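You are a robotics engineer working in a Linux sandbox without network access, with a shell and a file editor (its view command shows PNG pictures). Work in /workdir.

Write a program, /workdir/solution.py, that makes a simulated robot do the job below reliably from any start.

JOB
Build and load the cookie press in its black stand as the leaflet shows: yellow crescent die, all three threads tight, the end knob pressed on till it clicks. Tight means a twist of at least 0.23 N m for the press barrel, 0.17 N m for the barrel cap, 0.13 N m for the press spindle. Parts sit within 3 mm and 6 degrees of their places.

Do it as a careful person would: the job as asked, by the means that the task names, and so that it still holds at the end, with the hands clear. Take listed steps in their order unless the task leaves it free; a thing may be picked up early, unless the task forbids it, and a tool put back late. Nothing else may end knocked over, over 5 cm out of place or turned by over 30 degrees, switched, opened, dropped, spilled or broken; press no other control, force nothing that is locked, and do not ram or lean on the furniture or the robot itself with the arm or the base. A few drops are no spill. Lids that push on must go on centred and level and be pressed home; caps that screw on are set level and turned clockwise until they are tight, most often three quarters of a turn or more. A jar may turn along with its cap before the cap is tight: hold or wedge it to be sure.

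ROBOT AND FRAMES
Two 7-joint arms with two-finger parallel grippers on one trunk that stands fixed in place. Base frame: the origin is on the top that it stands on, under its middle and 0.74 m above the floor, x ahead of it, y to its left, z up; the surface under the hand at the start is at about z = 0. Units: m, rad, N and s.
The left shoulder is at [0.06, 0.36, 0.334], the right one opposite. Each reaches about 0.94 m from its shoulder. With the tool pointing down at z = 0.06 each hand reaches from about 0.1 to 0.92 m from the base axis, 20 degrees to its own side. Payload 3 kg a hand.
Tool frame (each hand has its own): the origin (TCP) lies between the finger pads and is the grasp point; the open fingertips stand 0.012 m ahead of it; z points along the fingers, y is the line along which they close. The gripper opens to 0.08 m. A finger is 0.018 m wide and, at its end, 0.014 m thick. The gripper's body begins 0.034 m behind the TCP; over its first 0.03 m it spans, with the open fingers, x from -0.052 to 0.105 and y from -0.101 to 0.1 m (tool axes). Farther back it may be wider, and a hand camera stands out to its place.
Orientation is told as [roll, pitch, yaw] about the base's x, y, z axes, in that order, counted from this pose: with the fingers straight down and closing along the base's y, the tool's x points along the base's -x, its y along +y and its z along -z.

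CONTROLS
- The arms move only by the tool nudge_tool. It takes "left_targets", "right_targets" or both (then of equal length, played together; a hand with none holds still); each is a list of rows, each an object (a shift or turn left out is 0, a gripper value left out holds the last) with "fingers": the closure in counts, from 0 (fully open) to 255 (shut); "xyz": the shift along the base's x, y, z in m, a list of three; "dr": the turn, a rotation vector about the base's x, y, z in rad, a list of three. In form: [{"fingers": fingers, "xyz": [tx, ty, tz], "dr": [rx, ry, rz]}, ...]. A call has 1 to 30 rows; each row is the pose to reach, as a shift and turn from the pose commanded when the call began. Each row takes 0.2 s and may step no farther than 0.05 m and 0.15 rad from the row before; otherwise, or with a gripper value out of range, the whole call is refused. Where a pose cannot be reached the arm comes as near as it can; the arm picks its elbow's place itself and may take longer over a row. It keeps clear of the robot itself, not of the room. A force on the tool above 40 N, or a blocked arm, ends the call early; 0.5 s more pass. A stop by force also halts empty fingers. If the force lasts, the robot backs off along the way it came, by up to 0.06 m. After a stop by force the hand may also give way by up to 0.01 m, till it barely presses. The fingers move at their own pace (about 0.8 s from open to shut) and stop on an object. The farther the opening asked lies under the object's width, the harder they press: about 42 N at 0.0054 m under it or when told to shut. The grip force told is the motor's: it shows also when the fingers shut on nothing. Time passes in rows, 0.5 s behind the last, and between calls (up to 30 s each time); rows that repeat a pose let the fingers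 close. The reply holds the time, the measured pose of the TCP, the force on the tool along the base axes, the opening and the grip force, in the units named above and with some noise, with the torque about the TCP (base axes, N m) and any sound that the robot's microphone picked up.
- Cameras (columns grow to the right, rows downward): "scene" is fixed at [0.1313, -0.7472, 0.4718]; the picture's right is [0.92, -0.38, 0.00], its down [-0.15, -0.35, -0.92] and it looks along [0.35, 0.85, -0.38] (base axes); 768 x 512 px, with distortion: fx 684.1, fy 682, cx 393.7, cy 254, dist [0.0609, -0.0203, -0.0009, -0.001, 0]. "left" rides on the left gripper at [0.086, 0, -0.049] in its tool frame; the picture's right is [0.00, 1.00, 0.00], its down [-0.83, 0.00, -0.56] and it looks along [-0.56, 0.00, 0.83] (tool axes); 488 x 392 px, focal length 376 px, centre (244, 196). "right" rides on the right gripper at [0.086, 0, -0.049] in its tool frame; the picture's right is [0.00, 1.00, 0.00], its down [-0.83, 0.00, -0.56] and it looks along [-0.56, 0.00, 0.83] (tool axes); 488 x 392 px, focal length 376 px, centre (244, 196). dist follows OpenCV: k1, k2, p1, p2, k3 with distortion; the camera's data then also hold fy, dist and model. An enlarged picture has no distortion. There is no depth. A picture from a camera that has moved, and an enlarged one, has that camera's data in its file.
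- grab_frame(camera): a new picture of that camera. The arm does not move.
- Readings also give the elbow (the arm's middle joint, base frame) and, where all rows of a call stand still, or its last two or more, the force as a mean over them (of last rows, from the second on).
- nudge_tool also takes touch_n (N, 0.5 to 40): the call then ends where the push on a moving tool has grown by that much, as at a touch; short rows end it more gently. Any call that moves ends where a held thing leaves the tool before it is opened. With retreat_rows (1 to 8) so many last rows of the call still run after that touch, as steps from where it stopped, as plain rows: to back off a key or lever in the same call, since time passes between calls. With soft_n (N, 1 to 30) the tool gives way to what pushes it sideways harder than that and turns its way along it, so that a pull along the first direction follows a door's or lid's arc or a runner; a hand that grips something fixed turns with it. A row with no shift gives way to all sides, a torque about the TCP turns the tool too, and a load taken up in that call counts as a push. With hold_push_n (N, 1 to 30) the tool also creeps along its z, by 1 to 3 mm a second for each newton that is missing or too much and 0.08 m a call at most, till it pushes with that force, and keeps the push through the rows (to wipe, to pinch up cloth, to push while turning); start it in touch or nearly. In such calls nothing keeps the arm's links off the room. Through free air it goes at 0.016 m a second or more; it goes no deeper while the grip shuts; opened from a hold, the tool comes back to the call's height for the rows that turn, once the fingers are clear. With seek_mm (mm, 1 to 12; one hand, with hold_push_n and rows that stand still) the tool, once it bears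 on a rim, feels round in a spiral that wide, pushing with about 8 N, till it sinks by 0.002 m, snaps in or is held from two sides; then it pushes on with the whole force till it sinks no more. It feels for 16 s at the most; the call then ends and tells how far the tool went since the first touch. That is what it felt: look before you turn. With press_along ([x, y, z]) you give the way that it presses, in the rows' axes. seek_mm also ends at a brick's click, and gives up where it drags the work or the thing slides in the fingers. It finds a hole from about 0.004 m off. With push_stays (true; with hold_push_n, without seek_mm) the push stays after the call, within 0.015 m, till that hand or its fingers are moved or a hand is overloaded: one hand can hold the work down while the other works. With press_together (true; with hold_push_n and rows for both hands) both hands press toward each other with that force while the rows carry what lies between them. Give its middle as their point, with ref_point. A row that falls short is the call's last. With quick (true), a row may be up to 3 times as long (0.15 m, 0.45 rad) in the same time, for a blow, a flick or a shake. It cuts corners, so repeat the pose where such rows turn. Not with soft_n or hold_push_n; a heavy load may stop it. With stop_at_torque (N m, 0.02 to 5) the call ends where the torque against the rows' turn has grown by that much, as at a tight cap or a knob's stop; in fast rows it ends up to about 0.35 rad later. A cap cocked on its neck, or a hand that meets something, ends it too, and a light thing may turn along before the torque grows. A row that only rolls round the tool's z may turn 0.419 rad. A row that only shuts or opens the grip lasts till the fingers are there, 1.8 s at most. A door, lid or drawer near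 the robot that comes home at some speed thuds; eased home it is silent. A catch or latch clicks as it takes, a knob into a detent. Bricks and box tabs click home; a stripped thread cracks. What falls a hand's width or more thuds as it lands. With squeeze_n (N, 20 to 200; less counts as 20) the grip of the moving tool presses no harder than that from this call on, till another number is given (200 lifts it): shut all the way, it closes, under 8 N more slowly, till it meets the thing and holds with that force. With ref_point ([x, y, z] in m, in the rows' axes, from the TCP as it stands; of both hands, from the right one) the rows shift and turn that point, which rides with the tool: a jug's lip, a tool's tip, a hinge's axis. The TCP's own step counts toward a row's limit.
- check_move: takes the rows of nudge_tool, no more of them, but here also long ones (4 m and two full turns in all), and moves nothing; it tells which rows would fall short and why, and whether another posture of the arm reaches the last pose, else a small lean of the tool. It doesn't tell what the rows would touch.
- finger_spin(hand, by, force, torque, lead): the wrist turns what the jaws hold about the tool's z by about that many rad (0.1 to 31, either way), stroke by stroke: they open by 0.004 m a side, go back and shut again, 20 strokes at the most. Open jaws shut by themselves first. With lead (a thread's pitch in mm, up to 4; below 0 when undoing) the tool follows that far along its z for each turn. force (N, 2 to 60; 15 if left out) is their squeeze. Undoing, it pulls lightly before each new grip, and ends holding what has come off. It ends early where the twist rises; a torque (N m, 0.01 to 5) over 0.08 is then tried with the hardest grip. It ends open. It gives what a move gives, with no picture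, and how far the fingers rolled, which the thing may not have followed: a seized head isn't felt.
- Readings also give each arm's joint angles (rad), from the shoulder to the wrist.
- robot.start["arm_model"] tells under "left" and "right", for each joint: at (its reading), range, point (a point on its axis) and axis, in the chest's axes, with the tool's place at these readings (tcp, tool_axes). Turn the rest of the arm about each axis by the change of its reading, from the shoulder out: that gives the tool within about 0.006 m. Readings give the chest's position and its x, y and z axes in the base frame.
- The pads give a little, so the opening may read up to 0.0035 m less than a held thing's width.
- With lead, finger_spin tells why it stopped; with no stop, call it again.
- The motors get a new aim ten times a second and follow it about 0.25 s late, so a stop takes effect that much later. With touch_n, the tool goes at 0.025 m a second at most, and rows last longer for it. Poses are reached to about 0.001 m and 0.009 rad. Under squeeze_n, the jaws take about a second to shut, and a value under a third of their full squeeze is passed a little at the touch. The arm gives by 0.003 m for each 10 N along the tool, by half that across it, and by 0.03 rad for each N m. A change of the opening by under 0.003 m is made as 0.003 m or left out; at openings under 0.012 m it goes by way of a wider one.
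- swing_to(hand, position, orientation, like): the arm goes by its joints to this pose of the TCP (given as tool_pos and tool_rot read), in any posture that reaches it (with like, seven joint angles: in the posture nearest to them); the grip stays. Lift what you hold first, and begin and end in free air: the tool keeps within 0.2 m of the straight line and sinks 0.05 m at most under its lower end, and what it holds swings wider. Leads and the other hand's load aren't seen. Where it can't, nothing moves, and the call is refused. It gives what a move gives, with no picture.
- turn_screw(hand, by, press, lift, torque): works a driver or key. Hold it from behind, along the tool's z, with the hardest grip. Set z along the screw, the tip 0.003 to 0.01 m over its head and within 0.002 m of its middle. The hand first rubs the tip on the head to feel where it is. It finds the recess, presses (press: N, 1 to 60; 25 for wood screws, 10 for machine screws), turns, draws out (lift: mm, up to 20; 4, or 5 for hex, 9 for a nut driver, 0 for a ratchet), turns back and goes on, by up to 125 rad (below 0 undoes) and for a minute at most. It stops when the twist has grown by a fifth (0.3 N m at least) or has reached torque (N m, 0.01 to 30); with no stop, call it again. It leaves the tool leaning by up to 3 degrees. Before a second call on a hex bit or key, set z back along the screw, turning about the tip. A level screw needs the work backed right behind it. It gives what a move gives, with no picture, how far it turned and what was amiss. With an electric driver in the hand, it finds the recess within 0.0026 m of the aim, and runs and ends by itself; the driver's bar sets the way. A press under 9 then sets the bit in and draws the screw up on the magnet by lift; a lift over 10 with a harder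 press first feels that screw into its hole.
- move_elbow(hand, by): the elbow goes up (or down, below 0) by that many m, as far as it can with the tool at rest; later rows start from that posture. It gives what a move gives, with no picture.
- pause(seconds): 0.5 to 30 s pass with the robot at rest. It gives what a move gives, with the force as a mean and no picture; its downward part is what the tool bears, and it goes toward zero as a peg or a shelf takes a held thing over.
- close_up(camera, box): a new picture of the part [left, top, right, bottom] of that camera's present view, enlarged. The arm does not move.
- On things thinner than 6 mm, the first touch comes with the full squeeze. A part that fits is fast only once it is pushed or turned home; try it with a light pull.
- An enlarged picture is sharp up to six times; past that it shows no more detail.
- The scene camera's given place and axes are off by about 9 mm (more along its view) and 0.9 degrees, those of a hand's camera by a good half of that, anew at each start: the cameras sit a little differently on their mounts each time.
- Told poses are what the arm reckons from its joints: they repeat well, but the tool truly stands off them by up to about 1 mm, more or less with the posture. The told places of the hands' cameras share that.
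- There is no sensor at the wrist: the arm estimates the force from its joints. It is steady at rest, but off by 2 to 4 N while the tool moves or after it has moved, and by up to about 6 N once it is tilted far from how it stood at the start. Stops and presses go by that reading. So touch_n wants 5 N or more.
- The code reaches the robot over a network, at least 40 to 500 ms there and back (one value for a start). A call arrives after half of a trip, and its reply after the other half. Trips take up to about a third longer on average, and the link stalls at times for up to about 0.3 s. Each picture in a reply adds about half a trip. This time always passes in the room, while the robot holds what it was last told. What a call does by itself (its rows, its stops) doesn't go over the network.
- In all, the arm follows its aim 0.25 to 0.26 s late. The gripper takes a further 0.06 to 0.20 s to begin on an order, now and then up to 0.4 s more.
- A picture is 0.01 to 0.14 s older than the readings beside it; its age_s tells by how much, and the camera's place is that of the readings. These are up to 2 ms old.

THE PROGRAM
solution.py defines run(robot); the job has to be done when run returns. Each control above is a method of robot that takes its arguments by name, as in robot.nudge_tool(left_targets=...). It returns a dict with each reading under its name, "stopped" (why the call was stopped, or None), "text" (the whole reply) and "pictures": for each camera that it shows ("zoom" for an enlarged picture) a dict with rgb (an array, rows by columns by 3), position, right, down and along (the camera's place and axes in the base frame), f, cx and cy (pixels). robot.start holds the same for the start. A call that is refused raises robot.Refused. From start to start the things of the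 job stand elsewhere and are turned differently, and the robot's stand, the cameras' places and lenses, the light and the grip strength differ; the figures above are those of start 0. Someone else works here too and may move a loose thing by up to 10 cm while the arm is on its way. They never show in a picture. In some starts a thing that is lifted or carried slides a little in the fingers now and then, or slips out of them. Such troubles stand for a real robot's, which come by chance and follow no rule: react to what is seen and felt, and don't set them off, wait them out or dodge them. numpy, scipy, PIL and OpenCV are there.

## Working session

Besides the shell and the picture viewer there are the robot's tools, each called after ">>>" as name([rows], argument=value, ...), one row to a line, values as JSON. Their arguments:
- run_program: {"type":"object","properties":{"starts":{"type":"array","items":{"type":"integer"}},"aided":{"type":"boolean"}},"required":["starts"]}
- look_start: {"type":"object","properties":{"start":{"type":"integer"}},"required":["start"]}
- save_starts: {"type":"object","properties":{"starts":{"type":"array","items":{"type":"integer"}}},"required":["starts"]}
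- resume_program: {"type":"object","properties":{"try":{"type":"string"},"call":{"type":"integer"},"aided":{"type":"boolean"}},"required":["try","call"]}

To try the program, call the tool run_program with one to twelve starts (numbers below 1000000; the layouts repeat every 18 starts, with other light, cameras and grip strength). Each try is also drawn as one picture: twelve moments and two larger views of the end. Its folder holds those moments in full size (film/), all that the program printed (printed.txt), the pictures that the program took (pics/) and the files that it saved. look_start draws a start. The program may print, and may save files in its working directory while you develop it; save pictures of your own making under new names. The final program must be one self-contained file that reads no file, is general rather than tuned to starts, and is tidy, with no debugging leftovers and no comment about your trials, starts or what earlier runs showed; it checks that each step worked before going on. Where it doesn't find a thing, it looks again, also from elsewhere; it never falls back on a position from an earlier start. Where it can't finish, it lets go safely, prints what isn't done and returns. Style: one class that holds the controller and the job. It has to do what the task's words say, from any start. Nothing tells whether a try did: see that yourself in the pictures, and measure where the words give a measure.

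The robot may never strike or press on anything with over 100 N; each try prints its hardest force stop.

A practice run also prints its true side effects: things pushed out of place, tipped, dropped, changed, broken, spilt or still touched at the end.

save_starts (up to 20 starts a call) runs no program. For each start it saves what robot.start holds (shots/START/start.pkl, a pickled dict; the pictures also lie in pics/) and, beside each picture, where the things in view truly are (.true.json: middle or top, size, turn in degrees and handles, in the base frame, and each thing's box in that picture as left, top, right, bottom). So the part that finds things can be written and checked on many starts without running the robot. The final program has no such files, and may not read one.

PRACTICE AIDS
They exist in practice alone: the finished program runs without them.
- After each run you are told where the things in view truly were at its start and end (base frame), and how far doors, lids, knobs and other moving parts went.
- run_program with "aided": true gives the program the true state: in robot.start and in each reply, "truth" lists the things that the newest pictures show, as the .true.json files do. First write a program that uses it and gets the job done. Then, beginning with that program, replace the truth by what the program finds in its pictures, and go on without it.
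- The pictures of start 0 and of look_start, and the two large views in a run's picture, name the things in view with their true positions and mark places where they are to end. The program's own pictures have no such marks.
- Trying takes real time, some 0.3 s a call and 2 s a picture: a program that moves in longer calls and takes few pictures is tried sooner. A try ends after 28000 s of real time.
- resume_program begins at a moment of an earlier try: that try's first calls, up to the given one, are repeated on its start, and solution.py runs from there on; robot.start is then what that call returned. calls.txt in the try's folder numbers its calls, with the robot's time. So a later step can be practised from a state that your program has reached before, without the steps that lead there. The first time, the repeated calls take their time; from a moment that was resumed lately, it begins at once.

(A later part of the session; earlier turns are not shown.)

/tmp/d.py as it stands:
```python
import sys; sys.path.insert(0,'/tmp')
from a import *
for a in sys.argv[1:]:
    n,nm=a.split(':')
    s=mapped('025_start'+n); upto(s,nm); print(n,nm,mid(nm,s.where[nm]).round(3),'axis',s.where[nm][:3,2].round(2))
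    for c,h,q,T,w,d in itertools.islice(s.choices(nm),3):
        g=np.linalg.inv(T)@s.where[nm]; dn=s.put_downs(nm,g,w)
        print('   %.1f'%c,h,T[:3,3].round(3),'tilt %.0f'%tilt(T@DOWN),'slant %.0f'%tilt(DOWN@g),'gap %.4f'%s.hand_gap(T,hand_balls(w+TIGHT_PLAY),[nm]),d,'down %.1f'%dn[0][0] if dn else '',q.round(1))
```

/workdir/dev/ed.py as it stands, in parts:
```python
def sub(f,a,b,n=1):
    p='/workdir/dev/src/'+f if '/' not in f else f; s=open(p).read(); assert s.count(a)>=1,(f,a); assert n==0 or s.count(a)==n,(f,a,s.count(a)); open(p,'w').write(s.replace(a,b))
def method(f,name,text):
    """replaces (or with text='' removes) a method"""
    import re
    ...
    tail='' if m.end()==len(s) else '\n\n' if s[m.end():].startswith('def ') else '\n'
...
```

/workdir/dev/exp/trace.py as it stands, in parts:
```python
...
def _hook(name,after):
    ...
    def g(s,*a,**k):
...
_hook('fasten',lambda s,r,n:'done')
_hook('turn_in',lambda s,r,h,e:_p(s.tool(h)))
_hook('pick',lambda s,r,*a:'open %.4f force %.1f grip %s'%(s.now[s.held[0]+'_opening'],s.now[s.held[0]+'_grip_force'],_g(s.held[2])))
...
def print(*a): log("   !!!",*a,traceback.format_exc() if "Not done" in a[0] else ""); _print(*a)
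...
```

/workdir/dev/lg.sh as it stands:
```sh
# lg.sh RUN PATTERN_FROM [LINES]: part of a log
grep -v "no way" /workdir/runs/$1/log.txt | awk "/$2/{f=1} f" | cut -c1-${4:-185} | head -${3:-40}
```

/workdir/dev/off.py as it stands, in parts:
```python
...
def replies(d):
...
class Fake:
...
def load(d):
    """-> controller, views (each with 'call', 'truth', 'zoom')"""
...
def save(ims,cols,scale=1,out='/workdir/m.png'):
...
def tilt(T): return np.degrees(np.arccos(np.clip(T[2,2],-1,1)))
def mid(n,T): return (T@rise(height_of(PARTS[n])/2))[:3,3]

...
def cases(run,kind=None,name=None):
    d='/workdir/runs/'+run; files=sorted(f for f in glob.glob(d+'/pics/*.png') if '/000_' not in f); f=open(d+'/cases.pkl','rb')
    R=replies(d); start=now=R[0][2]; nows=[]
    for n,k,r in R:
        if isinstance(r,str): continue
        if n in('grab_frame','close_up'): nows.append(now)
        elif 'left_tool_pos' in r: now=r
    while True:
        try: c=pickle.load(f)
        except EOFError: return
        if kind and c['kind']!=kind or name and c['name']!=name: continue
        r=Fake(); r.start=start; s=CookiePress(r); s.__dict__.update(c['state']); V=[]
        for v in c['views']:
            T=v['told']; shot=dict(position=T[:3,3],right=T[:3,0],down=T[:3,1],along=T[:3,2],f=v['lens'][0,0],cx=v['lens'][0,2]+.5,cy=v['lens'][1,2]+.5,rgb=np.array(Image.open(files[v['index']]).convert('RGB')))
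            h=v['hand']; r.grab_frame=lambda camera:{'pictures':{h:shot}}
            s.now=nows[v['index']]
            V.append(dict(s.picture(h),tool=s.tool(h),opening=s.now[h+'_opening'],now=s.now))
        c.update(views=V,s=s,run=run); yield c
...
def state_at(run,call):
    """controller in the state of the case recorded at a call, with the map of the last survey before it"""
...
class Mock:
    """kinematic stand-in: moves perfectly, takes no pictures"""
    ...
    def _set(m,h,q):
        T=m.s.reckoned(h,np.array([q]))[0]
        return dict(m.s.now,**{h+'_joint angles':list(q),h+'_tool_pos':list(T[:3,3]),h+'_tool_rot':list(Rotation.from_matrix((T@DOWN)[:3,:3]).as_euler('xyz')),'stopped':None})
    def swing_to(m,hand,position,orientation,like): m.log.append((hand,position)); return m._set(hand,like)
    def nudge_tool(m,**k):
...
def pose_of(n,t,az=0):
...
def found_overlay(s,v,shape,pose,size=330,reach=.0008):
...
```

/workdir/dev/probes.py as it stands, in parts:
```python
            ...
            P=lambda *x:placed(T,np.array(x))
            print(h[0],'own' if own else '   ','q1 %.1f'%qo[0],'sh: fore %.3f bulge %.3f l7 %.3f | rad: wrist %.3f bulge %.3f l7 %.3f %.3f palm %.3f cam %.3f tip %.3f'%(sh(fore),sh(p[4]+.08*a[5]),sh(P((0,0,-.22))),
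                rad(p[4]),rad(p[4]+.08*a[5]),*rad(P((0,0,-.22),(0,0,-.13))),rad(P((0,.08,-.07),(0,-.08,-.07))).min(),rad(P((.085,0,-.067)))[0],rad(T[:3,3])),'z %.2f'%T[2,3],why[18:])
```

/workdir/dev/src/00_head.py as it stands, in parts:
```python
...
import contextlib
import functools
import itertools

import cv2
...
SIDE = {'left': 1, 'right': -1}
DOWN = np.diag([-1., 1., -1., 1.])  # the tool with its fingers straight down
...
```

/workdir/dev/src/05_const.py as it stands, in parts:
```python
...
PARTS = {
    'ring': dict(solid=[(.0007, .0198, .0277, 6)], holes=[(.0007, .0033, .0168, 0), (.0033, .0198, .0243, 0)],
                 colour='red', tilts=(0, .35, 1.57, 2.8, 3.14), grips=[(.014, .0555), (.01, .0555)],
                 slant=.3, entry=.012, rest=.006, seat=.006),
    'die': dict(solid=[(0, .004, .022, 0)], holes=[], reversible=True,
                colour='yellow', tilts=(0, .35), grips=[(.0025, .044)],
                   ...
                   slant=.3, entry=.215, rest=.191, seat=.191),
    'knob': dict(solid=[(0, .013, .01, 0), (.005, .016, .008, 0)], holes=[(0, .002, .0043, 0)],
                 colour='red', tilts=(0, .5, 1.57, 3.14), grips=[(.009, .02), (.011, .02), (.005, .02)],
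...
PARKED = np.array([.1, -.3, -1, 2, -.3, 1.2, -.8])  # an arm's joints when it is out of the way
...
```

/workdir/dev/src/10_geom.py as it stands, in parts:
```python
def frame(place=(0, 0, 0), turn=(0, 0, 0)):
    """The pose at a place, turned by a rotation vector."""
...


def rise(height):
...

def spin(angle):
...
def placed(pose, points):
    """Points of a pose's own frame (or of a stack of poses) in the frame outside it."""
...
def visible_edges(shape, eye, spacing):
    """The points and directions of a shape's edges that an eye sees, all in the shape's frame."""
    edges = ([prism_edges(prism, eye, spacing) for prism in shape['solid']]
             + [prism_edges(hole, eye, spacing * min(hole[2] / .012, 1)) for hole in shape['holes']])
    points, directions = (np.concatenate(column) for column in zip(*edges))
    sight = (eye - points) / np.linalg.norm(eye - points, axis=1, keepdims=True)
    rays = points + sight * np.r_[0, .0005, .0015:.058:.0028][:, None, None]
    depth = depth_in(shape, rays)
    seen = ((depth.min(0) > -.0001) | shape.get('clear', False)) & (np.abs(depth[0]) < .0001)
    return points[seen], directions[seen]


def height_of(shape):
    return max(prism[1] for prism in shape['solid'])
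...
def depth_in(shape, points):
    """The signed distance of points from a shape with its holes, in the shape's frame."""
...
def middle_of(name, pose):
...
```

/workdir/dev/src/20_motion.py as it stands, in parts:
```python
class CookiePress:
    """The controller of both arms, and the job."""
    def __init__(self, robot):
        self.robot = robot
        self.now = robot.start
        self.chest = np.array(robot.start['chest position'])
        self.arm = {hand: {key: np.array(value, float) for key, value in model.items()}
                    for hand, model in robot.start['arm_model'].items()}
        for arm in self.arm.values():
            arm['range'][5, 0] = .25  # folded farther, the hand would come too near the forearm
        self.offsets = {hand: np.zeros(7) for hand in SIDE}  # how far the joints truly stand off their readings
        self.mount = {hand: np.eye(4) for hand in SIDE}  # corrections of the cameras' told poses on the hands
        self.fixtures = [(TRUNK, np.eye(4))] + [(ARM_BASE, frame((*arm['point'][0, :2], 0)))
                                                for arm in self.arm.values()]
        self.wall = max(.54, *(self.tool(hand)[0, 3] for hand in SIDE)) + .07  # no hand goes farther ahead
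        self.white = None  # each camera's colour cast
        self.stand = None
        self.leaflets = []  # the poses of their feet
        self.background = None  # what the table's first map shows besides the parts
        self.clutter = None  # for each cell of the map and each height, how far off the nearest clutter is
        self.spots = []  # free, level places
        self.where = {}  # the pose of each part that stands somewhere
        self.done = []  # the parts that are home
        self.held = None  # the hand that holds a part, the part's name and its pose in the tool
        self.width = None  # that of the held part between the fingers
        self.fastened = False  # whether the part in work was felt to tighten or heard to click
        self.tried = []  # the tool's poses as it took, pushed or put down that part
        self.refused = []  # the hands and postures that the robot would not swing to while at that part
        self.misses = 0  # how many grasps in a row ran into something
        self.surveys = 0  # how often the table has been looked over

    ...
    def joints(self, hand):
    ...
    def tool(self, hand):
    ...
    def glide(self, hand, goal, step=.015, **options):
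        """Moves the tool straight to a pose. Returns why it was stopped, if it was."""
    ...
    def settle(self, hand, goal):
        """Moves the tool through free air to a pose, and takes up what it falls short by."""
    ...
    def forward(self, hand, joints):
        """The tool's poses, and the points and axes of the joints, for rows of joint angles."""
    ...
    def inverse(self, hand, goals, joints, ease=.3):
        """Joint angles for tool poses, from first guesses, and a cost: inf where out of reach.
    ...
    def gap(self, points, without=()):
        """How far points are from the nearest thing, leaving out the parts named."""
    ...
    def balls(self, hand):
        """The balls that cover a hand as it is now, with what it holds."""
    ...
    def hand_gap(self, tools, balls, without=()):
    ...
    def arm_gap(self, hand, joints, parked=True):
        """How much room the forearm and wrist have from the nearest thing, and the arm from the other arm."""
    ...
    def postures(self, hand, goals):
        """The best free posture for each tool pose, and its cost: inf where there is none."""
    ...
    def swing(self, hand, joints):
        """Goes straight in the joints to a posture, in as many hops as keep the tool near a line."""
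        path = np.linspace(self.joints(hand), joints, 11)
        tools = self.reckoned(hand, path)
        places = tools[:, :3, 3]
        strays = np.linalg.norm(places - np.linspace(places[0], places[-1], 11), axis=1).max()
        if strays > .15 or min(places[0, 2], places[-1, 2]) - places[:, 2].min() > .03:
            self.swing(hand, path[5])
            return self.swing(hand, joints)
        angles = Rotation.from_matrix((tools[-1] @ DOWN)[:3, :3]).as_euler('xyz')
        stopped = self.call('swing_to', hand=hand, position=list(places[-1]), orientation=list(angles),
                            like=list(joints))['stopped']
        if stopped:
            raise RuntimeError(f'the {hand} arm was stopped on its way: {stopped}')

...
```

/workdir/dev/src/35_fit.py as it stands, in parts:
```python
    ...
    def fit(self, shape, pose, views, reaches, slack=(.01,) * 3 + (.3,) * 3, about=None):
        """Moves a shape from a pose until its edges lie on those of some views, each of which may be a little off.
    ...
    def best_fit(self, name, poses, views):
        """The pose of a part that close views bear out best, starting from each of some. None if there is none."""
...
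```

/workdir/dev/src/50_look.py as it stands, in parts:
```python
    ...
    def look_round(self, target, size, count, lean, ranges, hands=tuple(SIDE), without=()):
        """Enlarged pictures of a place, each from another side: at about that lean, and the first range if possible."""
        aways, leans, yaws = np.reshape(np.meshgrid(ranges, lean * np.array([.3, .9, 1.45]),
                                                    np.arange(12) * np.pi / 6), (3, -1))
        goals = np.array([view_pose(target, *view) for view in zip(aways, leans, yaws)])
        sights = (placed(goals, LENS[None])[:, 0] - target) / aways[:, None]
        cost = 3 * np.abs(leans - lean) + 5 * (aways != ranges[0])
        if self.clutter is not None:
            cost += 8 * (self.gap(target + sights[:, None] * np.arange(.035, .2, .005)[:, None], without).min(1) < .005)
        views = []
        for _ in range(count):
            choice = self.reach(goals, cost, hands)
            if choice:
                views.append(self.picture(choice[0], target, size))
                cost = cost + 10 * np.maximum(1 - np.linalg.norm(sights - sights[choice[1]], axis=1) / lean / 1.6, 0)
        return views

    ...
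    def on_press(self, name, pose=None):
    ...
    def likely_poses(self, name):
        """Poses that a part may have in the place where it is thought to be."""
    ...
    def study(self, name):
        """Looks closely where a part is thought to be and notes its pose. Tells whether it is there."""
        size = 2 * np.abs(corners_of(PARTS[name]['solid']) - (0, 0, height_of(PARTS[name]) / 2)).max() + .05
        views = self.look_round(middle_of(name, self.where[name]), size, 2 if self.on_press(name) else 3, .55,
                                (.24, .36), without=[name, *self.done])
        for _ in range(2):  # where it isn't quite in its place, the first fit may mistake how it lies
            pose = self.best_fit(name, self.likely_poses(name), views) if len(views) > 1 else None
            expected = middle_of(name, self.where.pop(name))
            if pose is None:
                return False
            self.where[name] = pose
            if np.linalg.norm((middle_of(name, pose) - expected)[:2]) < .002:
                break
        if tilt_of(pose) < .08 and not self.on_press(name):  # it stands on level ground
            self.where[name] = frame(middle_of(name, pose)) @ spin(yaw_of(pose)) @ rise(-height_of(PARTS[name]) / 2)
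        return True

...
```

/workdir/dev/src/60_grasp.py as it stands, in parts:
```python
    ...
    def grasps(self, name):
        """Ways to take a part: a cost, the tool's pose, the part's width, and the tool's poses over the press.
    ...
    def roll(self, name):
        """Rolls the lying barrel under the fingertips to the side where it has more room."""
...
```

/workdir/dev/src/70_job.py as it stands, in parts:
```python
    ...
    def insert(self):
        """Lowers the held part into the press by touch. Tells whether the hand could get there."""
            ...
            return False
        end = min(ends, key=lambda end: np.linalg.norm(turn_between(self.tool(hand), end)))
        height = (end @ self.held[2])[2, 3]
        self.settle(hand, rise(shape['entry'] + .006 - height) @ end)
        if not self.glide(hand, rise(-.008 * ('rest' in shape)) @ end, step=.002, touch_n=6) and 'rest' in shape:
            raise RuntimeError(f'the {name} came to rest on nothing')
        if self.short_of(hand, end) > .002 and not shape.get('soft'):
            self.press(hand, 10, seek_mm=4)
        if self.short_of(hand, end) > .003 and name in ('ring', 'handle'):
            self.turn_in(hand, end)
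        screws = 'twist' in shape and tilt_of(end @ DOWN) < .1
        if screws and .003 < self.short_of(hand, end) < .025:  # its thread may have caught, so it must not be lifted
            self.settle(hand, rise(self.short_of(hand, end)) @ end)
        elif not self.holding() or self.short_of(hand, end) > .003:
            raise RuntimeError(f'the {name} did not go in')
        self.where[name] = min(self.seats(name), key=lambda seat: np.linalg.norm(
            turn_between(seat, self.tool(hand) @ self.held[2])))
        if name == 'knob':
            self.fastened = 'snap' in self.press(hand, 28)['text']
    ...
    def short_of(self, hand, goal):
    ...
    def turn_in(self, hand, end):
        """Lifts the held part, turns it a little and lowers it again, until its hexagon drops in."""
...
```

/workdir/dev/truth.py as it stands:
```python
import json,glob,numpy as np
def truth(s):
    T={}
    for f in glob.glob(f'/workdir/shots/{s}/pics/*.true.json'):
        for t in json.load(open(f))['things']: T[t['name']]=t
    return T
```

```bash
cd /workdir; cat > dev/t1.py <<'EOF'
import sys; sys.path.insert(0,'/workdir/dev')
from off import *
ims=[]
for c in cases('036_start113','study','knob'):
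    s=c['s']; print(c['call'],mid('knob',s.where['knob']))
    if c['call'] in(459,495):
        P,f=s.fit(PARTS['knob'],pose_of('knob',c['truth']),c['views'],(.003,.002,.0012,.0008)); print(f.mean())
        ims+=[found_overlay(s,v,PARTS['knob'],P,240) for v in c['views']]
for c in cases('036_start112',None,'knob'):
    s=c['s']
    if c['call']==434: s.now=c['views'][0]['now']; ims+=[found_overlay(s,c['views'][0],PARTS['knob'],s.tool('left')@s.held[2],240),found_overlay(s,c['views'][0],PARTS['spindle'],s.where['spindle'],240),cv2.resize(c['views'][0]['rgb'][:,48:440],(240,240))]; print(s.stand[:3,3],s.where['spindle'],s.offsets)
    if c['call']==413: ims+=[found_overlay(s,v,PARTS['knob'],s.fit(PARTS['knob'],pose_of('knob',c['truth']),c['views'],(.003,.002,.0012,.0008))[0],240) for v in c['views']]
save(ims,6)
EOF
python3 dev/t1.py; grep -h "study knob mid" runs/03[46]*/log.txt | awk '{print $(NF-1),$NF}' | sed 's/share//; s/(.*//' | sort -n | tr '\n' ' '; bash dev/lg.sh 036_start112 "study spindle" 16 230
```

```text
459 [0.3694 0.0137 0.0067]
0.3938723450640811
495 [0.3693 0.0132 0.0064]
0.390977170341967
507 [0.3056 0.6642 0.0152]
514 [0.3623 0.6677 0.0141]
522 [0.3301 0.0804 0.2135]
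558 [0.3694 0.0137 0.0066]
567 [0.3691 0.0122 0.0087]
576 [0.3691 0.0122 0.0087]
580 [0.3301 0.0804 0.2135]
616 [0.3694 0.0136 0.0066]
627 [0.3625 0.679  0.0219]
635 [0.3623 0.6671 0.0152]
641 [0.3301 0.0804 0.2135]
677 [0.3695 0.0136 0.0065]
689 [0.2977 0.6673 0.0102]
[ 0.2798 -0.0204  0.    ] [[ 0.8797  0.4755  0.0005  0.2797]
 [-0.4755  0.8797 -0.0048 -0.0197]
 [-0.0027  0.004   1.      0.1043]
 [ 0.      0.      0.      1.    ]] {'left': array([ 0.0007,  0.0006,  0.0002, -0.0009, -0.0004,  0.0005,  0.    ]), 'right': array([ 0.0009, -0.0002,  0.0002, -0.0005,  0.0012,  0.0001,  0.    ])}
0.51  0.57  0.58  0.59  0.60  0.61  0.63  0.63   0.64 0.64  0.64  0.64  0.64  0.65  0.65  0.65  0.65  0.65  0.65  0.65   0.66  0.66  0.66 0.66  0.66  0.66  0.66  0.66  0.67  0.67  0.67  0.68  0.68  0.68  0.68  0.69  0.69  0.69  0.70  0.76  0.79  0.82   351  941 study spindle mid [ 0.3095 -0.3103  0.0615] t0.0 y-31.1 true [0.31, -0.31, 0.063] t0 y-90.0 share 0.59 (7s)
 353  954 approach left tool [0.3095 -0.3103 0.0925 t0.0 y-46.1] grip [0.0 -0.0 85.0 | 0.0 0.0 165.0] direct True 
 362  966 pick open 0.0224 force 24.8 grip [-0.2 0.0 85.2 | -0.0 0.0 164.8] 
 366  972 check_grip [-1.9 0.0 85.2 | 1.1 -0.0 164.8] mid [ 0.2788 -0.0205  0.1923] true [0.28, -0.02, 0.193] t0 y-59.0 share 0.78 
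 368  978 glide left goal [0.2801 -0.0204 0.1912 t1.1 y-15.2] at [0.2802 -0.0206 0.1976 t1.1 y-15.3] touch F[0.7, -0.2, -0.3] 
 370 1040 call [0.2790 -0.0197 0.1918 t0.8 y-65.8] head pan, tilt: [-0.089, 1.141] / fingers rolled: 16.581 / strokes: 6 
 371 1098 call [0.2791 -0.0197 0.1873 t0.7 y108.0] head pan, tilt: [-0.089, 1.141] / fingers rolled: 10.175 / strokes: 6 / stopped: the twist at the wrist rose to the torque asked for 
 377 1110 study spindle mid [ 0.2798 -0.0199  0.1583] t0.3 y-28.4 true [0.28, -0.02, 0.16] t0 y-150.0 share 0.69 (4s)
 383 1126 study handle mid [ 0.3237 -0.2193  0.0151] t0.0 y-48.0 true [0.324, -0.219, 0.015] t0 y132.0 share 0.62 (9s)
 385 1143 approach left tool [0.3237 -0.2193 0.0266 t0.0 y132.0] grip [0.0 0.0 18.5 | 0.0 0.0 -0.0] direct True 
 394 1156 pick open 0.0257 force 24.2 grip [0.2 0.0 18.8 | -0.3 0.0 0.1] 
 398 1162 check_grip [0.1 0.0 19.0 | -0.2 0.0 0.1] mid [ 0.2804 -0.0204  0.2339] true [0.281, -0.02, 0.234] t0 y152.0 share 0.66 
 400 1168 glide left goal [0.2799 -0.0204 0.2020 t0.2 y151.7] at [0.2799 -0.0204 0.2097 t0.3 y151.7] touch F[-0.3, 0.7, 1.7] 
 407 1182 study handle mid [ 0.2801 -0.0207  0.1978] t0.1 y-28.3 true [0.28, -0.02, 0.198] t0 y152.0 share 0.58 (16s)
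 413 1213 study knob mid [ 0.1742 -0.1414  0.0074] t0.0 y0.0 true [0.174, -0.141, 0.009] t0 y10.0 share 0.66 (5s)
 415 1232 approach left tool [0.1742 -0.1414 0.0199 t0.0 y30.0] grip [0.0 0.0 20.5 | 0.0 0.0 -150.0] direct True (5s)
```

View /workdir/m.png

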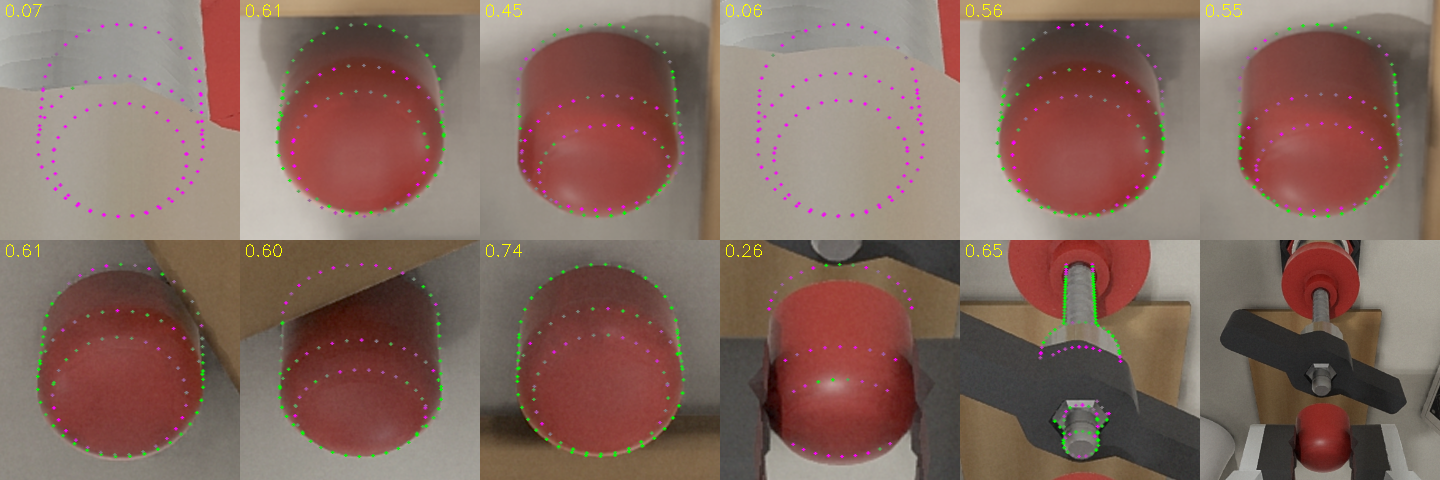

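```bash
cd /workdir; cat > dev/t2.py <<'EOF'
import sys; sys.path.insert(0,'/workdir/dev')
from off import *
run='036_start112'; s,c=state_at(run,455); R=replies('runs/'+run)
for i in range(440,456):
    n,k,r=R[i]
    if n=='swing_to': print(i,k['hand'],np.round(k['position'],3),np.round(k['like'],2), 'REFUSED' if isinstance(r,str) else np.round(r[k['hand']+'_joint angles'],2))
print(s.joints('left'),s.joints('right'))
h='left'; path=np.linspace(s.joints(h),PARKED,25); P=s.forward(h,path)[0]
print(np.c_[P[:,:3,3],s.hand_gap(P,s.balls(h)),s.arm_gap(h,path,False)])
pickle.dump({k:v for k,v in s.__dict__.items() if k not in('robot','S')},open('/tmp/s112.pkl','wb'))
EOF
python3 dev/t2.py; cp runs/035_start108/pics/691_zoom.png /tmp/a.png; cat runs/035_start108/pics/691_zoom.json; python3 -c "
from PIL import Image
i=Image.open('/tmp/a.png').crop((230,130,370,290)).resize((700,800),Image.BICUBIC); i.save('/workdir/m.png')"
```

```text
443 left [ 0.228 -0.252  0.069] [ 0.84  0.71  0.48  1.86 -0.5   0.7  -1.  ] [ 0.84  0.71  0.48  1.86 -0.5   0.69 -1.  ]
450 left [ 0.257 -0.235  0.17 ] [ 0.79  0.5   0.52  1.88 -0.45  0.89 -1.06] [ 0.78  0.51  0.53  1.88 -0.45  0.9  -1.06]
452 left [ 0.267 -0.319  0.153] [ 0.94  0.89  0.48  1.25 -0.33  1.29 -2.76] [ 0.93  0.89  0.5   1.24 -0.35  1.29 -2.75]
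454 left [ 0.189 -0.184  0.152] [ 0.11  0.76  1.26  2.22 -1.2   0.81  1.08] [ 0.13  0.72  1.23  2.23 -1.16  0.77  1.07]
[ 0.126  0.719  1.225  2.227 -1.162  0.771  1.068] [ 0.061 -0.283 -0.969  2.002 -0.283  1.194 -0.812]
[[ 0.1897 -0.1849  0.1527  0.0486  0.0193]
 [ 0.2407 -0.1623  0.1323  0.0385  0.07  ]
 [ 0.2914 -0.1349  0.1175  0.013   0.0545]
 [ 0.341  -0.103   0.1082 -0.0181  0.0515]
 [ 0.3888 -0.0671  0.1044 -0.0022  0.0494]
 [ 0.4338 -0.0275  0.1059  0.0165  0.0601]
 [ 0.4754  0.0153  0.1123  0.0011  0.0762]
 [ 0.5128  0.061   0.1233 -0.0207  0.0709]
 [ 0.5456  0.109   0.1383 -0.0269  0.0553]
 [ 0.5731  0.1589  0.1568 -0.0427  0.0397]
 [ 0.5951  0.2101  0.1782 -0.0178  0.0391]
 [ 0.6113  0.2621  0.2017 -0.0015  0.0308]
 [ 0.6214  0.3145  0.2269 -0.0099  0.0131]
 [ 0.6255  0.3668  0.2529 -0.0121  0.0013]
 [ 0.6236  0.4184  0.2791 -0.0092 -0.0041]
 [ 0.6158  0.469   0.3049 -0.006  -0.003 ]
 [ 0.6024  0.5181  0.3296  0.0036  0.0047]
 [ 0.5836  0.5654  0.3527  0.0194  0.0191]
 [ 0.56    0.6104  0.3737  0.0404  0.0399]
 [ 0.5318  0.6528  0.3921  0.0676  0.0671]
 [ 0.4997  0.6925  0.4075  0.1006  0.1001]
 [ 0.4642  0.729   0.4196  0.139   0.1387]
 [ 0.4258  0.7622  0.4282  0.1808  0.1447]
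 [ 0.3851  0.792   0.4331  0.2222  0.1424]
 [ 0.3427  0.8182  0.4341  0.2275  0.1396]]
{"position": [0.1782, -0.2133, 0.2305], "right": [-0.4997, 0.8662, -0.0026], "down": [0.7618, 0.441, 0.4747], "along": [0.4123, 0.2352, -0.8802], "f": 1338.5, "cx": 247.6, "cy": 196.0, "age_s": 0.026}
```

View /workdir/m.png

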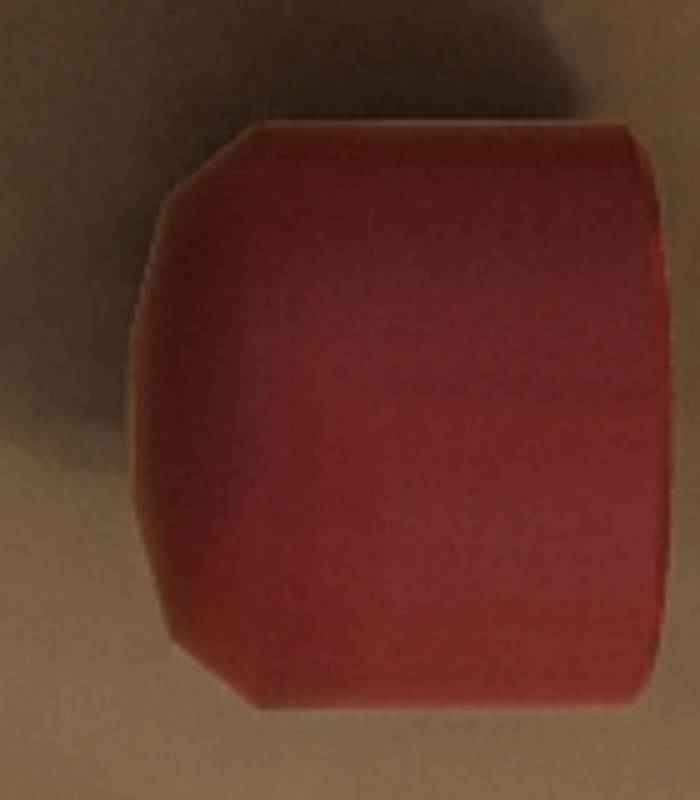

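```bash
cd /workdir; python3 - <<'EOF'
import sys; sys.path.insert(0,'dev')
from ed import *
sub('10_geom.py','''    return points[seen], directions[seen]


def height_of''','''    if shape.get('domed'):  # above its underside, only its outline shows
        seen &= (points[:, 2] < .003) | (depth_in(shape, 2 * points - rays).min(0) > -.0001)
    return points[seen], directions[seen]


def height_of''')
EOF
cat > dev/t3.py <<'EOF'
import sys; sys.path.insert(0,'/workdir/dev')
from off import *
from scipy.optimize import minimize
C=[]
for r in sorted(os.listdir('runs')):
    if r[:3] in('034','036'):
        C+=[c for c in cases(r,'study','knob') if c['truth'] and not(r=='036_start113') and 'knob' in c['s'].where and np.linalg.norm(mid('knob',c['s'].where['knob'])-c['truth']['centre'])<.01]
print(len(C),C[0]['truth'])
for c in C:
    c['P']=c['s'].best_fit('knob',c['s'].likely_poses('knob')[:2] if c['truth']['tilt']<3 else c['s'].likely_poses('knob'),c['views'])
C=[c for c in C if c['P'] is not None]
def shape(x):
    r,z1,r2,z2,r3,z3,rh=x/1000
    return dict(PARTS['knob'],solid=[(0,z1,r,0),(z1-.0003,z2,r2,0),(z2-.0003,z3,r3,0)],holes=[(0,.002,rh,0)],domed=True)
def score(x,update=False):
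    sh=shape(x); out=[]
    for c in C:
        P,f=c['s'].fit(sh,c['P'],c['views'],(.0015,.001,.0006) if update else (.0006,)); out.append(f.mean())
        if update: c['P']=P
    return np.mean(out)
x=np.array([10.4,13.3,7.8,16.6,2.7,17.9,4.3])
for it in range(2):
    print(score(x,True))
    for k in range(7):
        ds=np.array([-.6,-.3,-.15,0,.15,.3,.6]); sc=[score(x+d*np.eye(7)[k]) for d in ds]; x[k]+=ds[np.argmax(sc)]
    print(x,max(sc),flush=True)
score(x,True)
for c in C: print(c['run'],c['call'],c['P'][:3,3],((c['P']@rise(.009))[:3,3]-c['truth']['centre'])*1000,'%.1f'%tilt(c['P']),c['truth']['tilt'])
EOF
timeout 570 python3 dev/t3.py
```

```text
45 {'name': 'end knob', 'centre': [0.292, -0.122, 0.017], 'size': [0.02, 0.02, 0.017], 'yaw': -121.0, 'tilt': 0, 'foot_top_z': [0.008, 0.025]}
0.5096946392382452
[ 9.8 13.3  7.8 16.6  2.4 17.3  4.3] 0.671734001066018
0.7271624275179112
[ 9.8  13.15  7.65 16.45  2.4  16.7   4.3 ] 0.7420617898107154
034_start42 486 [ 0.2919 -0.1218  0.008 ] [0.0739 0.1554 0.0094] 1.4 0
034_start42 513 [ 0.3303 -0.0196  0.2052] [0.1935 0.4045 0.2001] 0.4 0
034_start43 498 [ 0.2184 -0.1674 -0.0002] [-0.4155 -0.2784 -0.1805] 1.4 0
034_start43 526 [ 0.3301 -0.0199  0.2055] [0.2427 0.1915 0.5329] 1.0 0
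034_start45 607 [ 0.2675 -0.189   0.008 ] [-0.5822 -0.0232  0.0486] 0.5 0
034_start45 633 [0.28   0.0793 0.2055] [-0.0313 -0.6204  0.4589] 0.5 0
034_start46 457 [ 0.0654 -0.161   0.01  ] [1.36   0.4906 0.6644] 85.5 88
034_start46 487 [0.2302 0.0297 0.205 ] [-0.0504 -0.191   0.031 ] 1.6 0
034_start47 565 [ 0.2355 -0.3345  0.0169] [-0.5134  0.471  -1.058 ] 179.5 180
034_start47 591 [ 0.2819 -0.1178  0.0174] [-0.6451 -0.0464 -0.0587] 86.8 88
034_start47 591 [ 0.2819 -0.1178  0.0175] [-0.6603 -0.0616 -0.0335] 86.7 88
034_start47 627 [0.2803 0.0301 0.205 ] [-0.6723  0.2173 -0.0393] 0.9 0
034_start47 639 [0.2802 0.0297 0.2049] [-1.0725  0.0587 -0.07  ] 2.8 0
034_start49 529 [ 0.3689 -0.2146 -0.0001] [-0.0156  0.3269 -0.1028] 0.8 0
034_start49 558 [0.3303 0.1299 0.205 ] [0.1031 0.1286 0.0086] 2.0 0
034_start50 782 [ 0.2824 -0.2063  0.0045] [0.4215 0.0566 0.1962] 31.5 33
034_start50 813 [0.2805 0.1295 0.2059] [ 0.5111 -0.5275  0.9115] 0.3 0
036_start108 446 [ 0.4106 -0.22    0.0041] [-0.1704 -0.0485  0.0313] 28.0 29
036_start108 480 [0.3293 0.0801 0.2052] [-0.6687  0.0299  0.1736] 0.3 0
036_start109 595 [ 0.4518 -0.2268  0.0168] [ 0.4463  0.3629 -1.0054] 169.7 171
036_start109 624 [ 0.3098 -0.1695  0.017 ] [-0.2048  0.485  -0.5428] 87.1 88
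036_start109 624 [ 0.3097 -0.1695  0.0171] [-0.2202  0.4429 -0.4751] 87.0 88
036_start109 669 [ 0.3304 -0.0195  0.2067] [0.3242 0.6646 0.7292] 1.0 0
036_start112 413 [ 0.1743 -0.1412 -0.0004] [ 0.1768 -0.4101 -0.3609] 1.3 0
036_start112 455 [ 0.2264 -0.2532  0.0076] [-0.5707 -0.1492 -0.4234] 0.4 0
036_start114 486 [ 0.2922 -0.1217  0.0076] [ 0.1729  0.1646 -0.3536] 1.1 0
036_start114 543 [ 0.3303 -0.0195  0.2053] [0.1653 0.9325 0.3059] 3.1 0
036_start115 478 [ 0.2188 -0.1679  0.0001] [-0.1917 -0.767   0.1079] 0.8 0
036_start115 509 [ 0.3303 -0.0206  0.2056] [ 0.4009 -0.5021  0.633 ] 1.0 0
036_start116 465 [ 0.3233 -0.2957  0.0076] [ 0.3274  0.294  -0.3741] 0.1 0
036_start116 491 [0.2803 0.0297 0.2049] [ 0.3153 -0.1012 -0.0587] 1.1 0
036_start117 571 [ 0.2673 -0.1889  0.0078] [-0.715   0.1547 -0.2222] 0.6 0
036_start117 597 [0.2799 0.0796 0.2057] [-0.1265 -0.4551  0.6661] 0.2 0
036_start121 633 [ 0.3694 -0.2146  0.    ] [0.2715 0.5294 0.0338] 1.4 0
036_start121 677 [ 0.329  -0.2609 -0.0005] [ 0.0474  0.1755 -0.5073] 0.7 0
036_start121 713 [0.3298 0.13   0.2051] [-0.2965  0.2142  0.102 ] 1.7 0
036_start124 459 [ 0.2911 -0.2803  0.0169] [-0.0889  0.5548 -1.0883] 178.8 180
036_start124 487 [ 0.326  -0.1211  0.0182] [0.7906 0.8643 0.4349] 88.5 90
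036_start124 487 [ 0.326  -0.1211  0.0182] [0.7908 0.8637 0.4358] 88.5 90
036_start124 524 [0.3301 0.0801 0.2062] [0.1329 0.0416 0.1899] 0.2 0
036_start125 395 [ 0.2967 -0.1793  0.0082] [ 0.65   -0.1806  0.1662] 0.6 0
036_start125 422 [0.3306 0.0296 0.2063] [ 0.5806 -0.3598  0.2594] 0.3 0
036_start125 432 [0.3302 0.0297 0.2048] [ 0.2101 -0.1301 -0.2467] 0.9 0
036_start129 479 [ 0.361  -0.1849  0.0045] [0.0667 0.2761 0.5565] 27.1 28
036_start129 509 [ 0.2802 -0.0707  0.2056] [0.3698 0.2916 0.6356] 0.9 0
```

```bash
cd /workdir; python3 - <<'EOF'
import sys; sys.path.insert(0,'dev')
from ed import *
sub('05_const.py',"dict(solid=[(0, .013, .01, 0), (.005, .016, .008, 0)], holes=[(0, .002, .0043, 0)],","dict(solid=[(0, .0131, .0099, 0), (.011, .0165, .0076, 0)], holes=[(0, .002, .0043, 0)], domed=True,")
sub('00_head.py','import functools\n','import functools\nimport heapq\n')
sub('20_motion.py','''        self.misses = 0  # how many''','''        self.trail = {hand: [] for hand in SIDE}  # the postures from which each arm has swung
        self.misses = 0  # how many''')
method('20_motion.py','route','''
    def waypoints(self, hand, ends):
        """Postures that may lie on a way between two others: near those, high over the table, or passed lately."""
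        tools = self.forward(hand, ends)[0]
        shifts = [(0, 0, .04), (0, 0, .09), (0, 0, .16), (0, 0, .26), (-.07, 0, .06), (.07, 0, .16)]
        near, strain = self.inverse(hand, np.concatenate([frame(shift) @ tools for shift in shifts]),
                                    np.tile(ends, (len(shifts), 1)), ease=0)
        high, cost = self.postures(hand, [frame((.33, y * SIDE[hand], .38)) @ spin(yaw) @ DOWN
                                          for y in (-.15, .05, .3) for yaw in (-1, 1)])
        return [*near[np.isfinite(strain)], *high[np.isfinite(cost)], *self.trail[hand][-8:]]

    def route(self, hand, goal):
        """Postures between which the joints can go straight, from now to a goal; None if blocked."""
        def room(path):
            """The room to spare in each posture, and where over the table the hand's balls are."""
            poses = self.forward(hand, path)[0]
            return (np.minimum(self.hand_gap(poses, balls) - .012, self.arm_gap(hand, path, parked=False)),
                    placed(poses, balls[::7, :3])[..., :2])

        def free(start, end):
            spare, places = room(np.linspace(start, end, int(np.abs(end - start).max() / .025) + 4))
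            away = np.linalg.norm(places[:, None] - at_ends, axis=-1).max(-1)
            as_tight = room_at_ends - .001 + .3 * np.maximum(away - .05, 0)  # only near an end that is tight itself
            return (spare >= np.minimum(as_tight.min(1), 0)).all()

        ends, balls = np.array([self.joints(hand), goal]), self.balls(hand)
        nodes, (room_at_ends, at_ends) = np.array([*ends, *self.waypoints(hand, ends)]), room(ends)
        apart = np.linalg.norm(nodes[:, None] - nodes, axis=2) + .5 * (1 - np.eye(len(nodes)))
        ways, unreached = [(0, 0, [0])], set(range(len(nodes)))
        while ways:
            _, length, way = heapq.heappop(ways)
            if way[-1] in unreached and (way == [0] or free(*nodes[way[-2:]])):
                if way[-1] == 1:
                    return nodes[way[1:]]
                unreached.remove(way[-1])
                for node in unreached:
                    farther = length + apart[way[-1], node]
                    heapq.heappush(ways, (farther + apart[node, 1], farther, way + [node]))
        return None
''')
sub('20_motion.py','''        if stopped:
            raise RuntimeError(f'the {hand} arm was stopped''','''        self.trail[hand].append(path[0])
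        if stopped:
            raise RuntimeError(f'the {hand} arm was stopped''')
EOF
cat > dev/t2.py <<'EOF'
import sys; sys.path.insert(0,'/workdir/dev')
from off import *
run='036_start112'; R=replies('runs/'+run); r=Fake(); r.start=R[0][2]; s=CookiePress(r); s.__dict__.update(pickle.load(open('/tmp/s112.pkl','rb')))
h='left'; ends=np.array([s.joints(h),PARKED]); W=np.array(s.waypoints(h,ends))
for w in W:
    path=np.linspace(ends[0],w,25); P=s.forward(h,path)[0]; print(P[-1,:3,3],w,'%.3f %.3f'%(s.hand_gap(P,s.balls(h)).min(),s.arm_gap(h,path,False).min()))
t=time.time(); print(s.route(h,PARKED),time.time()-t)
s.trail[h]=[np.array(R[i][2]['left_joint angles']) for i in (442,449,450,452)]
t=time.time(); print(s.route(h,PARKED),time.time()-t)
EOF
python3 dev/t2.py; bash dev/lg.sh 036_start121 "study barrel" 42 170
```

```text
[ 0.1897 -0.1849  0.1927] [ 0.0419  0.6718  1.3413  2.2315 -1.0632  0.8181  1.0059] 0.049 0.001
[0.3427 0.8182 0.4741] [ 0.1042 -0.3019 -0.9804  1.9018 -0.2911  1.3006 -0.8072] -0.044 -0.013
[ 0.1897 -0.1849  0.2427] [-0.0622  0.6147  1.4851  2.2189 -0.9371  0.8797  0.9268] 0.049 -0.013
[0.3427 0.8182 0.5241] [ 0.1196 -0.2773 -0.9775  1.7599 -0.2645  1.4238 -0.8299] -0.049 -0.028
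[ 0.1897 -0.1849  0.3127] [-0.1993  0.558   1.6786  2.164  -0.786   0.988   0.8293] 0.049 -0.011
[0.3427 0.8182 0.5941] [ 0.1568 -0.1784 -1.036   1.5147 -0.1827  1.5982 -0.8976] -0.058 -0.056
[ 0.1897 -0.1849  0.4127] [-0.3316  0.5001  1.8867  2.0124 -0.6259  1.1742  0.7192] 0.049 -0.006
[0.3427 0.8182 0.6941] [-0.1179  0.2977 -1.2603  0.9277  0.3382  1.9743 -1.1913] -0.132 -0.134
[ 0.1197 -0.1849  0.2127] [ 0.0912  0.6209  1.4289  2.2639 -1.0109  0.847   1.1108] 0.042 -0.046
[0.2727 0.8182 0.4941] [ 0.0137 -0.4794 -0.9193  1.9456 -0.4132  1.3899 -0.8177] -0.032 0.007
[ 0.2597 -0.1849  0.3127] [-0.2214  0.5704  1.591   2.0996 -0.7772  0.9835  0.6928] 0.049 0.014
[0.4127 0.8182 0.5941] [ 0.1445  0.1311 -1.1562  1.3459  0.105   1.6207 -0.9898] -0.099 -0.100
[ 0.33 -0.15  0.38] [ 0.6411  0.0632  0.4533  1.8729 -0.0295  1.2117  0.105 ] 0.035 0.019
[ 0.33 -0.15  0.38] [-0.1031  1.2062  1.8912  1.7788 -1.1384  1.7869 -3.5005] 0.049 -0.006
[0.33 0.05 0.38] [ 0.3637 -0.5014  0.4278  2.4021  0.215   1.2095 -0.3316] -0.004 0.019
[0.33 0.05 0.38] [ 0.0135 -0.6187  0.7116  2.3891  0.4076  1.2715  1.5009] -0.000 0.019
[0.33 0.3  0.38] [-0.1712 -0.9775  0.2993  2.71    0.2515  1.393  -1.0446] -0.034 0.019
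[0.33 0.3  0.38] [ 0.4218 -0.9438 -0.1595  2.7161 -0.1311  1.3645  1.3554] -0.029 0.019
[[ 0.6411  0.0632  0.4533  1.8729 -0.0295  1.2117  0.105 ]
 [ 0.0137 -0.4794 -0.9193  1.9456 -0.4132  1.3899 -0.8177]
 [ 0.1    -0.3    -1.      2.     -0.3     1.2    -0.8   ]] 0.599625825881958
[[ 0.6411  0.0632  0.4533  1.8729 -0.0295  1.2117  0.105 ]
 [ 0.0137 -0.4794 -0.9193  1.9456 -0.4132  1.3899 -0.8177]
 [ 0.1    -0.3    -1.      2.     -0.3     1.2    -0.8   ]] 0.7579905986785889
 143  343 study barrel unknown true [0.303, 0.431, 0.033] t93 y-80.0 share 0.18 (13s)
 170  396 map_table 12 views; missing []; leaflets ['[0.4900 0.1440 0.0000 t0.0 y9.0]', '[0.5400 0.8220 0.0000 t0.0 y0.0]'] (23s)
 182  451 study barrel mid [0.3032 0.4305 0.0334] t92.7 y-79.6 true [0.303, 0.431, 0.033] t93 y-80.0 share 0.46 (14s)
 187  488 approach right tool [0.2777 0.4240 0.0390 t15.2 y-169.6] grip [-73.0 0.0 7.0 | 57.3 -0.0 90.0] direct False (6s)
 197  501 glide right goal [0.2773 0.4236 0.0986 t15.4 y-169.6] at [0.2778 0.4232 0.0749 t15.3 y-169.6] ght hand): the held thing left the tool; the commanded pose is now
   !!! Trying again: the barrel did not come up with the hand 
 228  547 map_table 12 views; missing []; leaflets ['[0.4900 0.1440 0.0000 t0.0 y9.0]', '[0.5400 0.8220 0.0000 t0.0 y0.0]'] (17s)
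 235  578 study barrel mid [0.2709 0.4956 0.0261] t92.2 y-78.4 true [0.271, 0.496, 0.025] t93 y101.0 share 0.42 (8s)
 235  578 approach none 
   !!! Trying again: the barrel cannot be reached 
 251  629 study barrel mid [0.2711 0.4958 0.0255] t92.8 y-78.0 true [0.271, 0.496, 0.025] t93 y101.0 share 0.46 (9s)
 251  629 approach none 
   !!! Trying again: the barrel cannot be reached 
 266  677 study barrel mid [0.2711 0.4958 0.0255] t92.8 y-77.9 true [0.271, 0.496, 0.025] t93 y101.0 share 0.46 (9s)
 270  699 approach left tool [0.2332 0.4933 0.0318 t30.6 y-174.2] grip [-84.7 0.0 -5.4 | 56.4 -0.0 76.4] direct False (3s)
 276  706 glide left goal [0.2329 0.4931 0.0315 t30.6 y-174.3] at [0.2329 0.4938 0.0319 t30.3 y-174.4] touch F[1.4, -0.2, 2.3] 
 280  713 pick open 0.0451 force 27.8 grip [-84.7 0.0 -4.3 | 56.5 -0.0 76.8] 
   !!! Trying again: there is no room to put the barrel down 
 289  740 check_grip [-84.3 0.0 -2.4 | 56.6 -0.0 78.1] mid [0.1647 0.0197 0.0652] true [0.164, 0.019, 0.063] t89 y-90.0 share 0.39 
 291  745 glide left goal [0.2012 0.0200 0.0318 t9.8 y0.0] at [0.2011 0.0196 0.0395 t9.4 y-0.3] touch F[0.1, -0.3, 1.8] 
 293  749 put_down done 
 304  775 study barrel mid [0.1658 0.0155 0.025 ] t92.9 y93.9 true [0.166, 0.016, 0.025] t93 y-90.0 share 0.40 (15s)
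 306  800 approach right tool [0.1956 0.0171 0.0294 t35.9 y171.3] grip [63.2 -0.0 43.5 | -49.6 0.0 -68.5] direct False (3s)
 315  813 pick open 0.0451 force 27.0 grip [63.4 0.0 43.5 | -49.6 0.0 -68.4] 
 333  832 check_grip [63.0 0.0 43.6 | -49.4 0.0 -68.1] mid [0.1636 0.0199 0.0874] true [0.164, 0.02, 0.087] t0 y96.0 share 0.48 
 335  837 glide right goal [0.1699 0.0200 0.0705 t60.0 y0.0] at [0.1705 0.0204 0.0774 t60.0 y0.1] touch F[-0.1, -0.7, 1.4] 
 337  841 put_down done (4s)
 344  857 study barrel mid [0.1638 0.0198 0.047 ] t0.0 y-105.4 true [0.164, 0.02, 0.048] t0 y96.0 share 0.44 (9s)
 345  872 approach right tool [0.1638 0.0198 0.0800 t0.0 y29.6] grip [-0.0 0.0 80.0 | 0.0 0.0 -45.0] direct True 
 356  887 pick open 0.0456 force 27.4 grip [0.3 0.0 79.4 | -0.4 -0.0 -44.7] 
 361  894 check_grip [0.6 0.0 79.1 | -0.8 -0.0 -44.7] mid [0.3295 0.1302 0.086 ] true [0.329, 0.13, 0.086] t1 y-9.0 share 0.45 
 363  899 glide right goal [0.3299 0.1299 0.0906 t0.8 y-74.7] at [0.3301 0.1301 0.0985 t0.6 y-74.4] touch F[1.9, -1.1, 1.2] 
 365  967 call [0.3305 0.1280 0.0954 t1.4 y104.7] fingers rolled: 18.85 / strokes: 7 
 366  989 call [0.3302 0.1278 0.0952 t1.1 y-97.6] fingers rolled: 0.209 / strokes: 2 / stopped: the twist at the wrist rose to the torque asked for 
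 372 1004 study barrel mid [0.3302 0.1298 0.0598] t0.1 y149.9 true [0.33, 0.13, 0.06] t0 y-22.0 share 0.52 (8s)
 382 1033 study dough mid [0.4139 0.3609 0.0171] t89.2 y95.5 true [0.415, 0.361, 0.017] t91 y94.0 share 0.66 (4s)
 387 1056 approach right tool [0.4081 0.3604 0.0233 t29.2 y-174.5] grip [-24.2 -0.0 21.0 | 49.6 0.0 -90.0] direct False (4s)
 406 1083 pick open 0.0316 force 1.2 grip [-23.5 0.0 21.1 | 49.6 0.0 -90.1] 
 412 1092 check_grip [-23.5 0.0 21.1 | 49.6 -0.0 -90.1] mid [0.3084 0.372  0.0754] true [0.308, 0.372, 0.076] t170 y-2.0 share 0.89 
 414 1096 glide right goal [0.3127 0.3693 0.0406 t49.9 y150.0] at [0.3132 0.3695 0.0422 t50.2 y149.9]  F[-0.1, -1.8, 3.6] 
 416 1101 put_down done 
 423 1114 study dough mid [0.3111 0.3706 0.0333] t0.0 y-125.2 true [0.312, 0.37, 0.034] t180 y-3.0 share 0.63 (5s)
```

```bash
cd /workdir; python3 - <<'EOF'
import sys; sys.path.insert(0,'dev')
from ed import *
sub('50_look.py','''        views = self.look_round(middle_of(name, self.where[name]), size, 2 if self.on_press(name) else 3, .55,
                                (.24, .36), without=[name, *self.done])
''','''        middle, on_press = middle_of(name, self.where[name]), self.on_press(name)
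        views = self.look_round(middle, size, 2 if on_press else 3, .55, (.24, .36),
                                without=[name, *self.done] if on_press else [name])
''')
sub('50_look.py','''        cost = 3 * np.abs(leans - lean) + 5 * (aways != ranges[0])
        if self.clutter is not None:
            cost += 8 * (self.gap(target + sights[:, None] * np.arange(.035, .2, .005)[:, None], without).min(1) < .005)
''','''        cost = 3 * np.abs(leans - lean) + 5 * (aways != ranges[0])
        if self.surveys > 1:  # after each new survey, another side is favoured
            cost += 1.5 * np.cos(yaws - 2 * self.surveys)
        if self.clutter is not None:
            room = self.gap(target + sights[:, None] * np.arange(.035, .24, .005)[:, None], without).min(1)
            cost += np.clip(1000 * (.012 - room), 0, 16)
''')
method('70_job.py','turn_in','''
    def feel_in(self, hand, end, changes):
        """Lifts the held part, moves it a little about the press's axis and lowers it again, until it drops in."""
        above, axis = rise(self.short_of(hand, end) + .002), frame(self.stand[:3, 3])
        for change in changes:
            moved = axis @ change @ np.linalg.inv(axis) @ end
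            self.settle(hand, above @ moved)
            self.glide(hand, rise(-.004) @ moved, step=.002, touch_n=6)
            if self.short_of(hand, end) < .003:
                return
''')
sub('70_job.py','''        if self.short_of(hand, end) > .003 and name in ('ring', 'handle'):
            self.turn_in(hand, end)
''','''        if self.short_of(hand, end) > .003 and name in ('ring', 'handle'):  # their hexagons have to match
            self.feel_in(hand, end, [spin(.13 * step) for step in (1, -1, 2, -2, 3, -3, 4)])
        if self.short_of(hand, end) > .003 and name == 'knob':  # the fingers centre it only one way
            across = np.cross(end[:3, 1], (0, 0, 1))
            self.feel_in(hand, end, [frame(.0016 * step * across) for step in (1, -1, 2, -2)])
''')
sub('/workdir/dev/exp/trace.py',"_hook('turn_in',lambda s,r,h,e:","_hook('feel_in',lambda s,r,h,e,c:")
EOF
cat > dev/t2.py <<'EOF'
import sys; sys.path.insert(0,'/workdir/dev')
from off import *
run='036_start121'; s,c=state_at(run,235); s.where['barrel']=s.best_fit('barrel',s.likely_poses('barrel'),c['views']); m=Mock(s)
rt=s.route
def route(h,g):
    r=rt(h,g); print('   route',h,g.round(2),r is not None and len(r)); return r
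s.route=route
re=s.reach
def reach(goals,*a,**k):
    print('   gaps',s.hand_gap(np.array(goals),s.balls('left')).round(3)); return re(goals,*a,**k)
s.reach=reach
print(len(s.grasps('barrel')))
try: s.roll('barrel'); print('rolled')
except RuntimeError as e: print(e)
EOF
python3 dev/t2.py;  awk '/^ 235/{f=1} f' runs/036_start121/log.txt | head -42 | cut -c1-150 | grep "no way\|REFUSED" | uniq -c
```

```text
8
   gaps [-0.036 -0.027 -0.009 -0.008 -0.012 -0.005  0.014 -0.036 -0.027 -0.021 -0.01  -0.012 -0.008  0.005 -0.036 -0.027 -0.016 -0.004  0.01   0.023  0.014 -0.036
 -0.027 -0.021 -0.01  -0.012 -0.008  0.005]
the barrel cannot be reached
     32  280  713 travel no way left 
```

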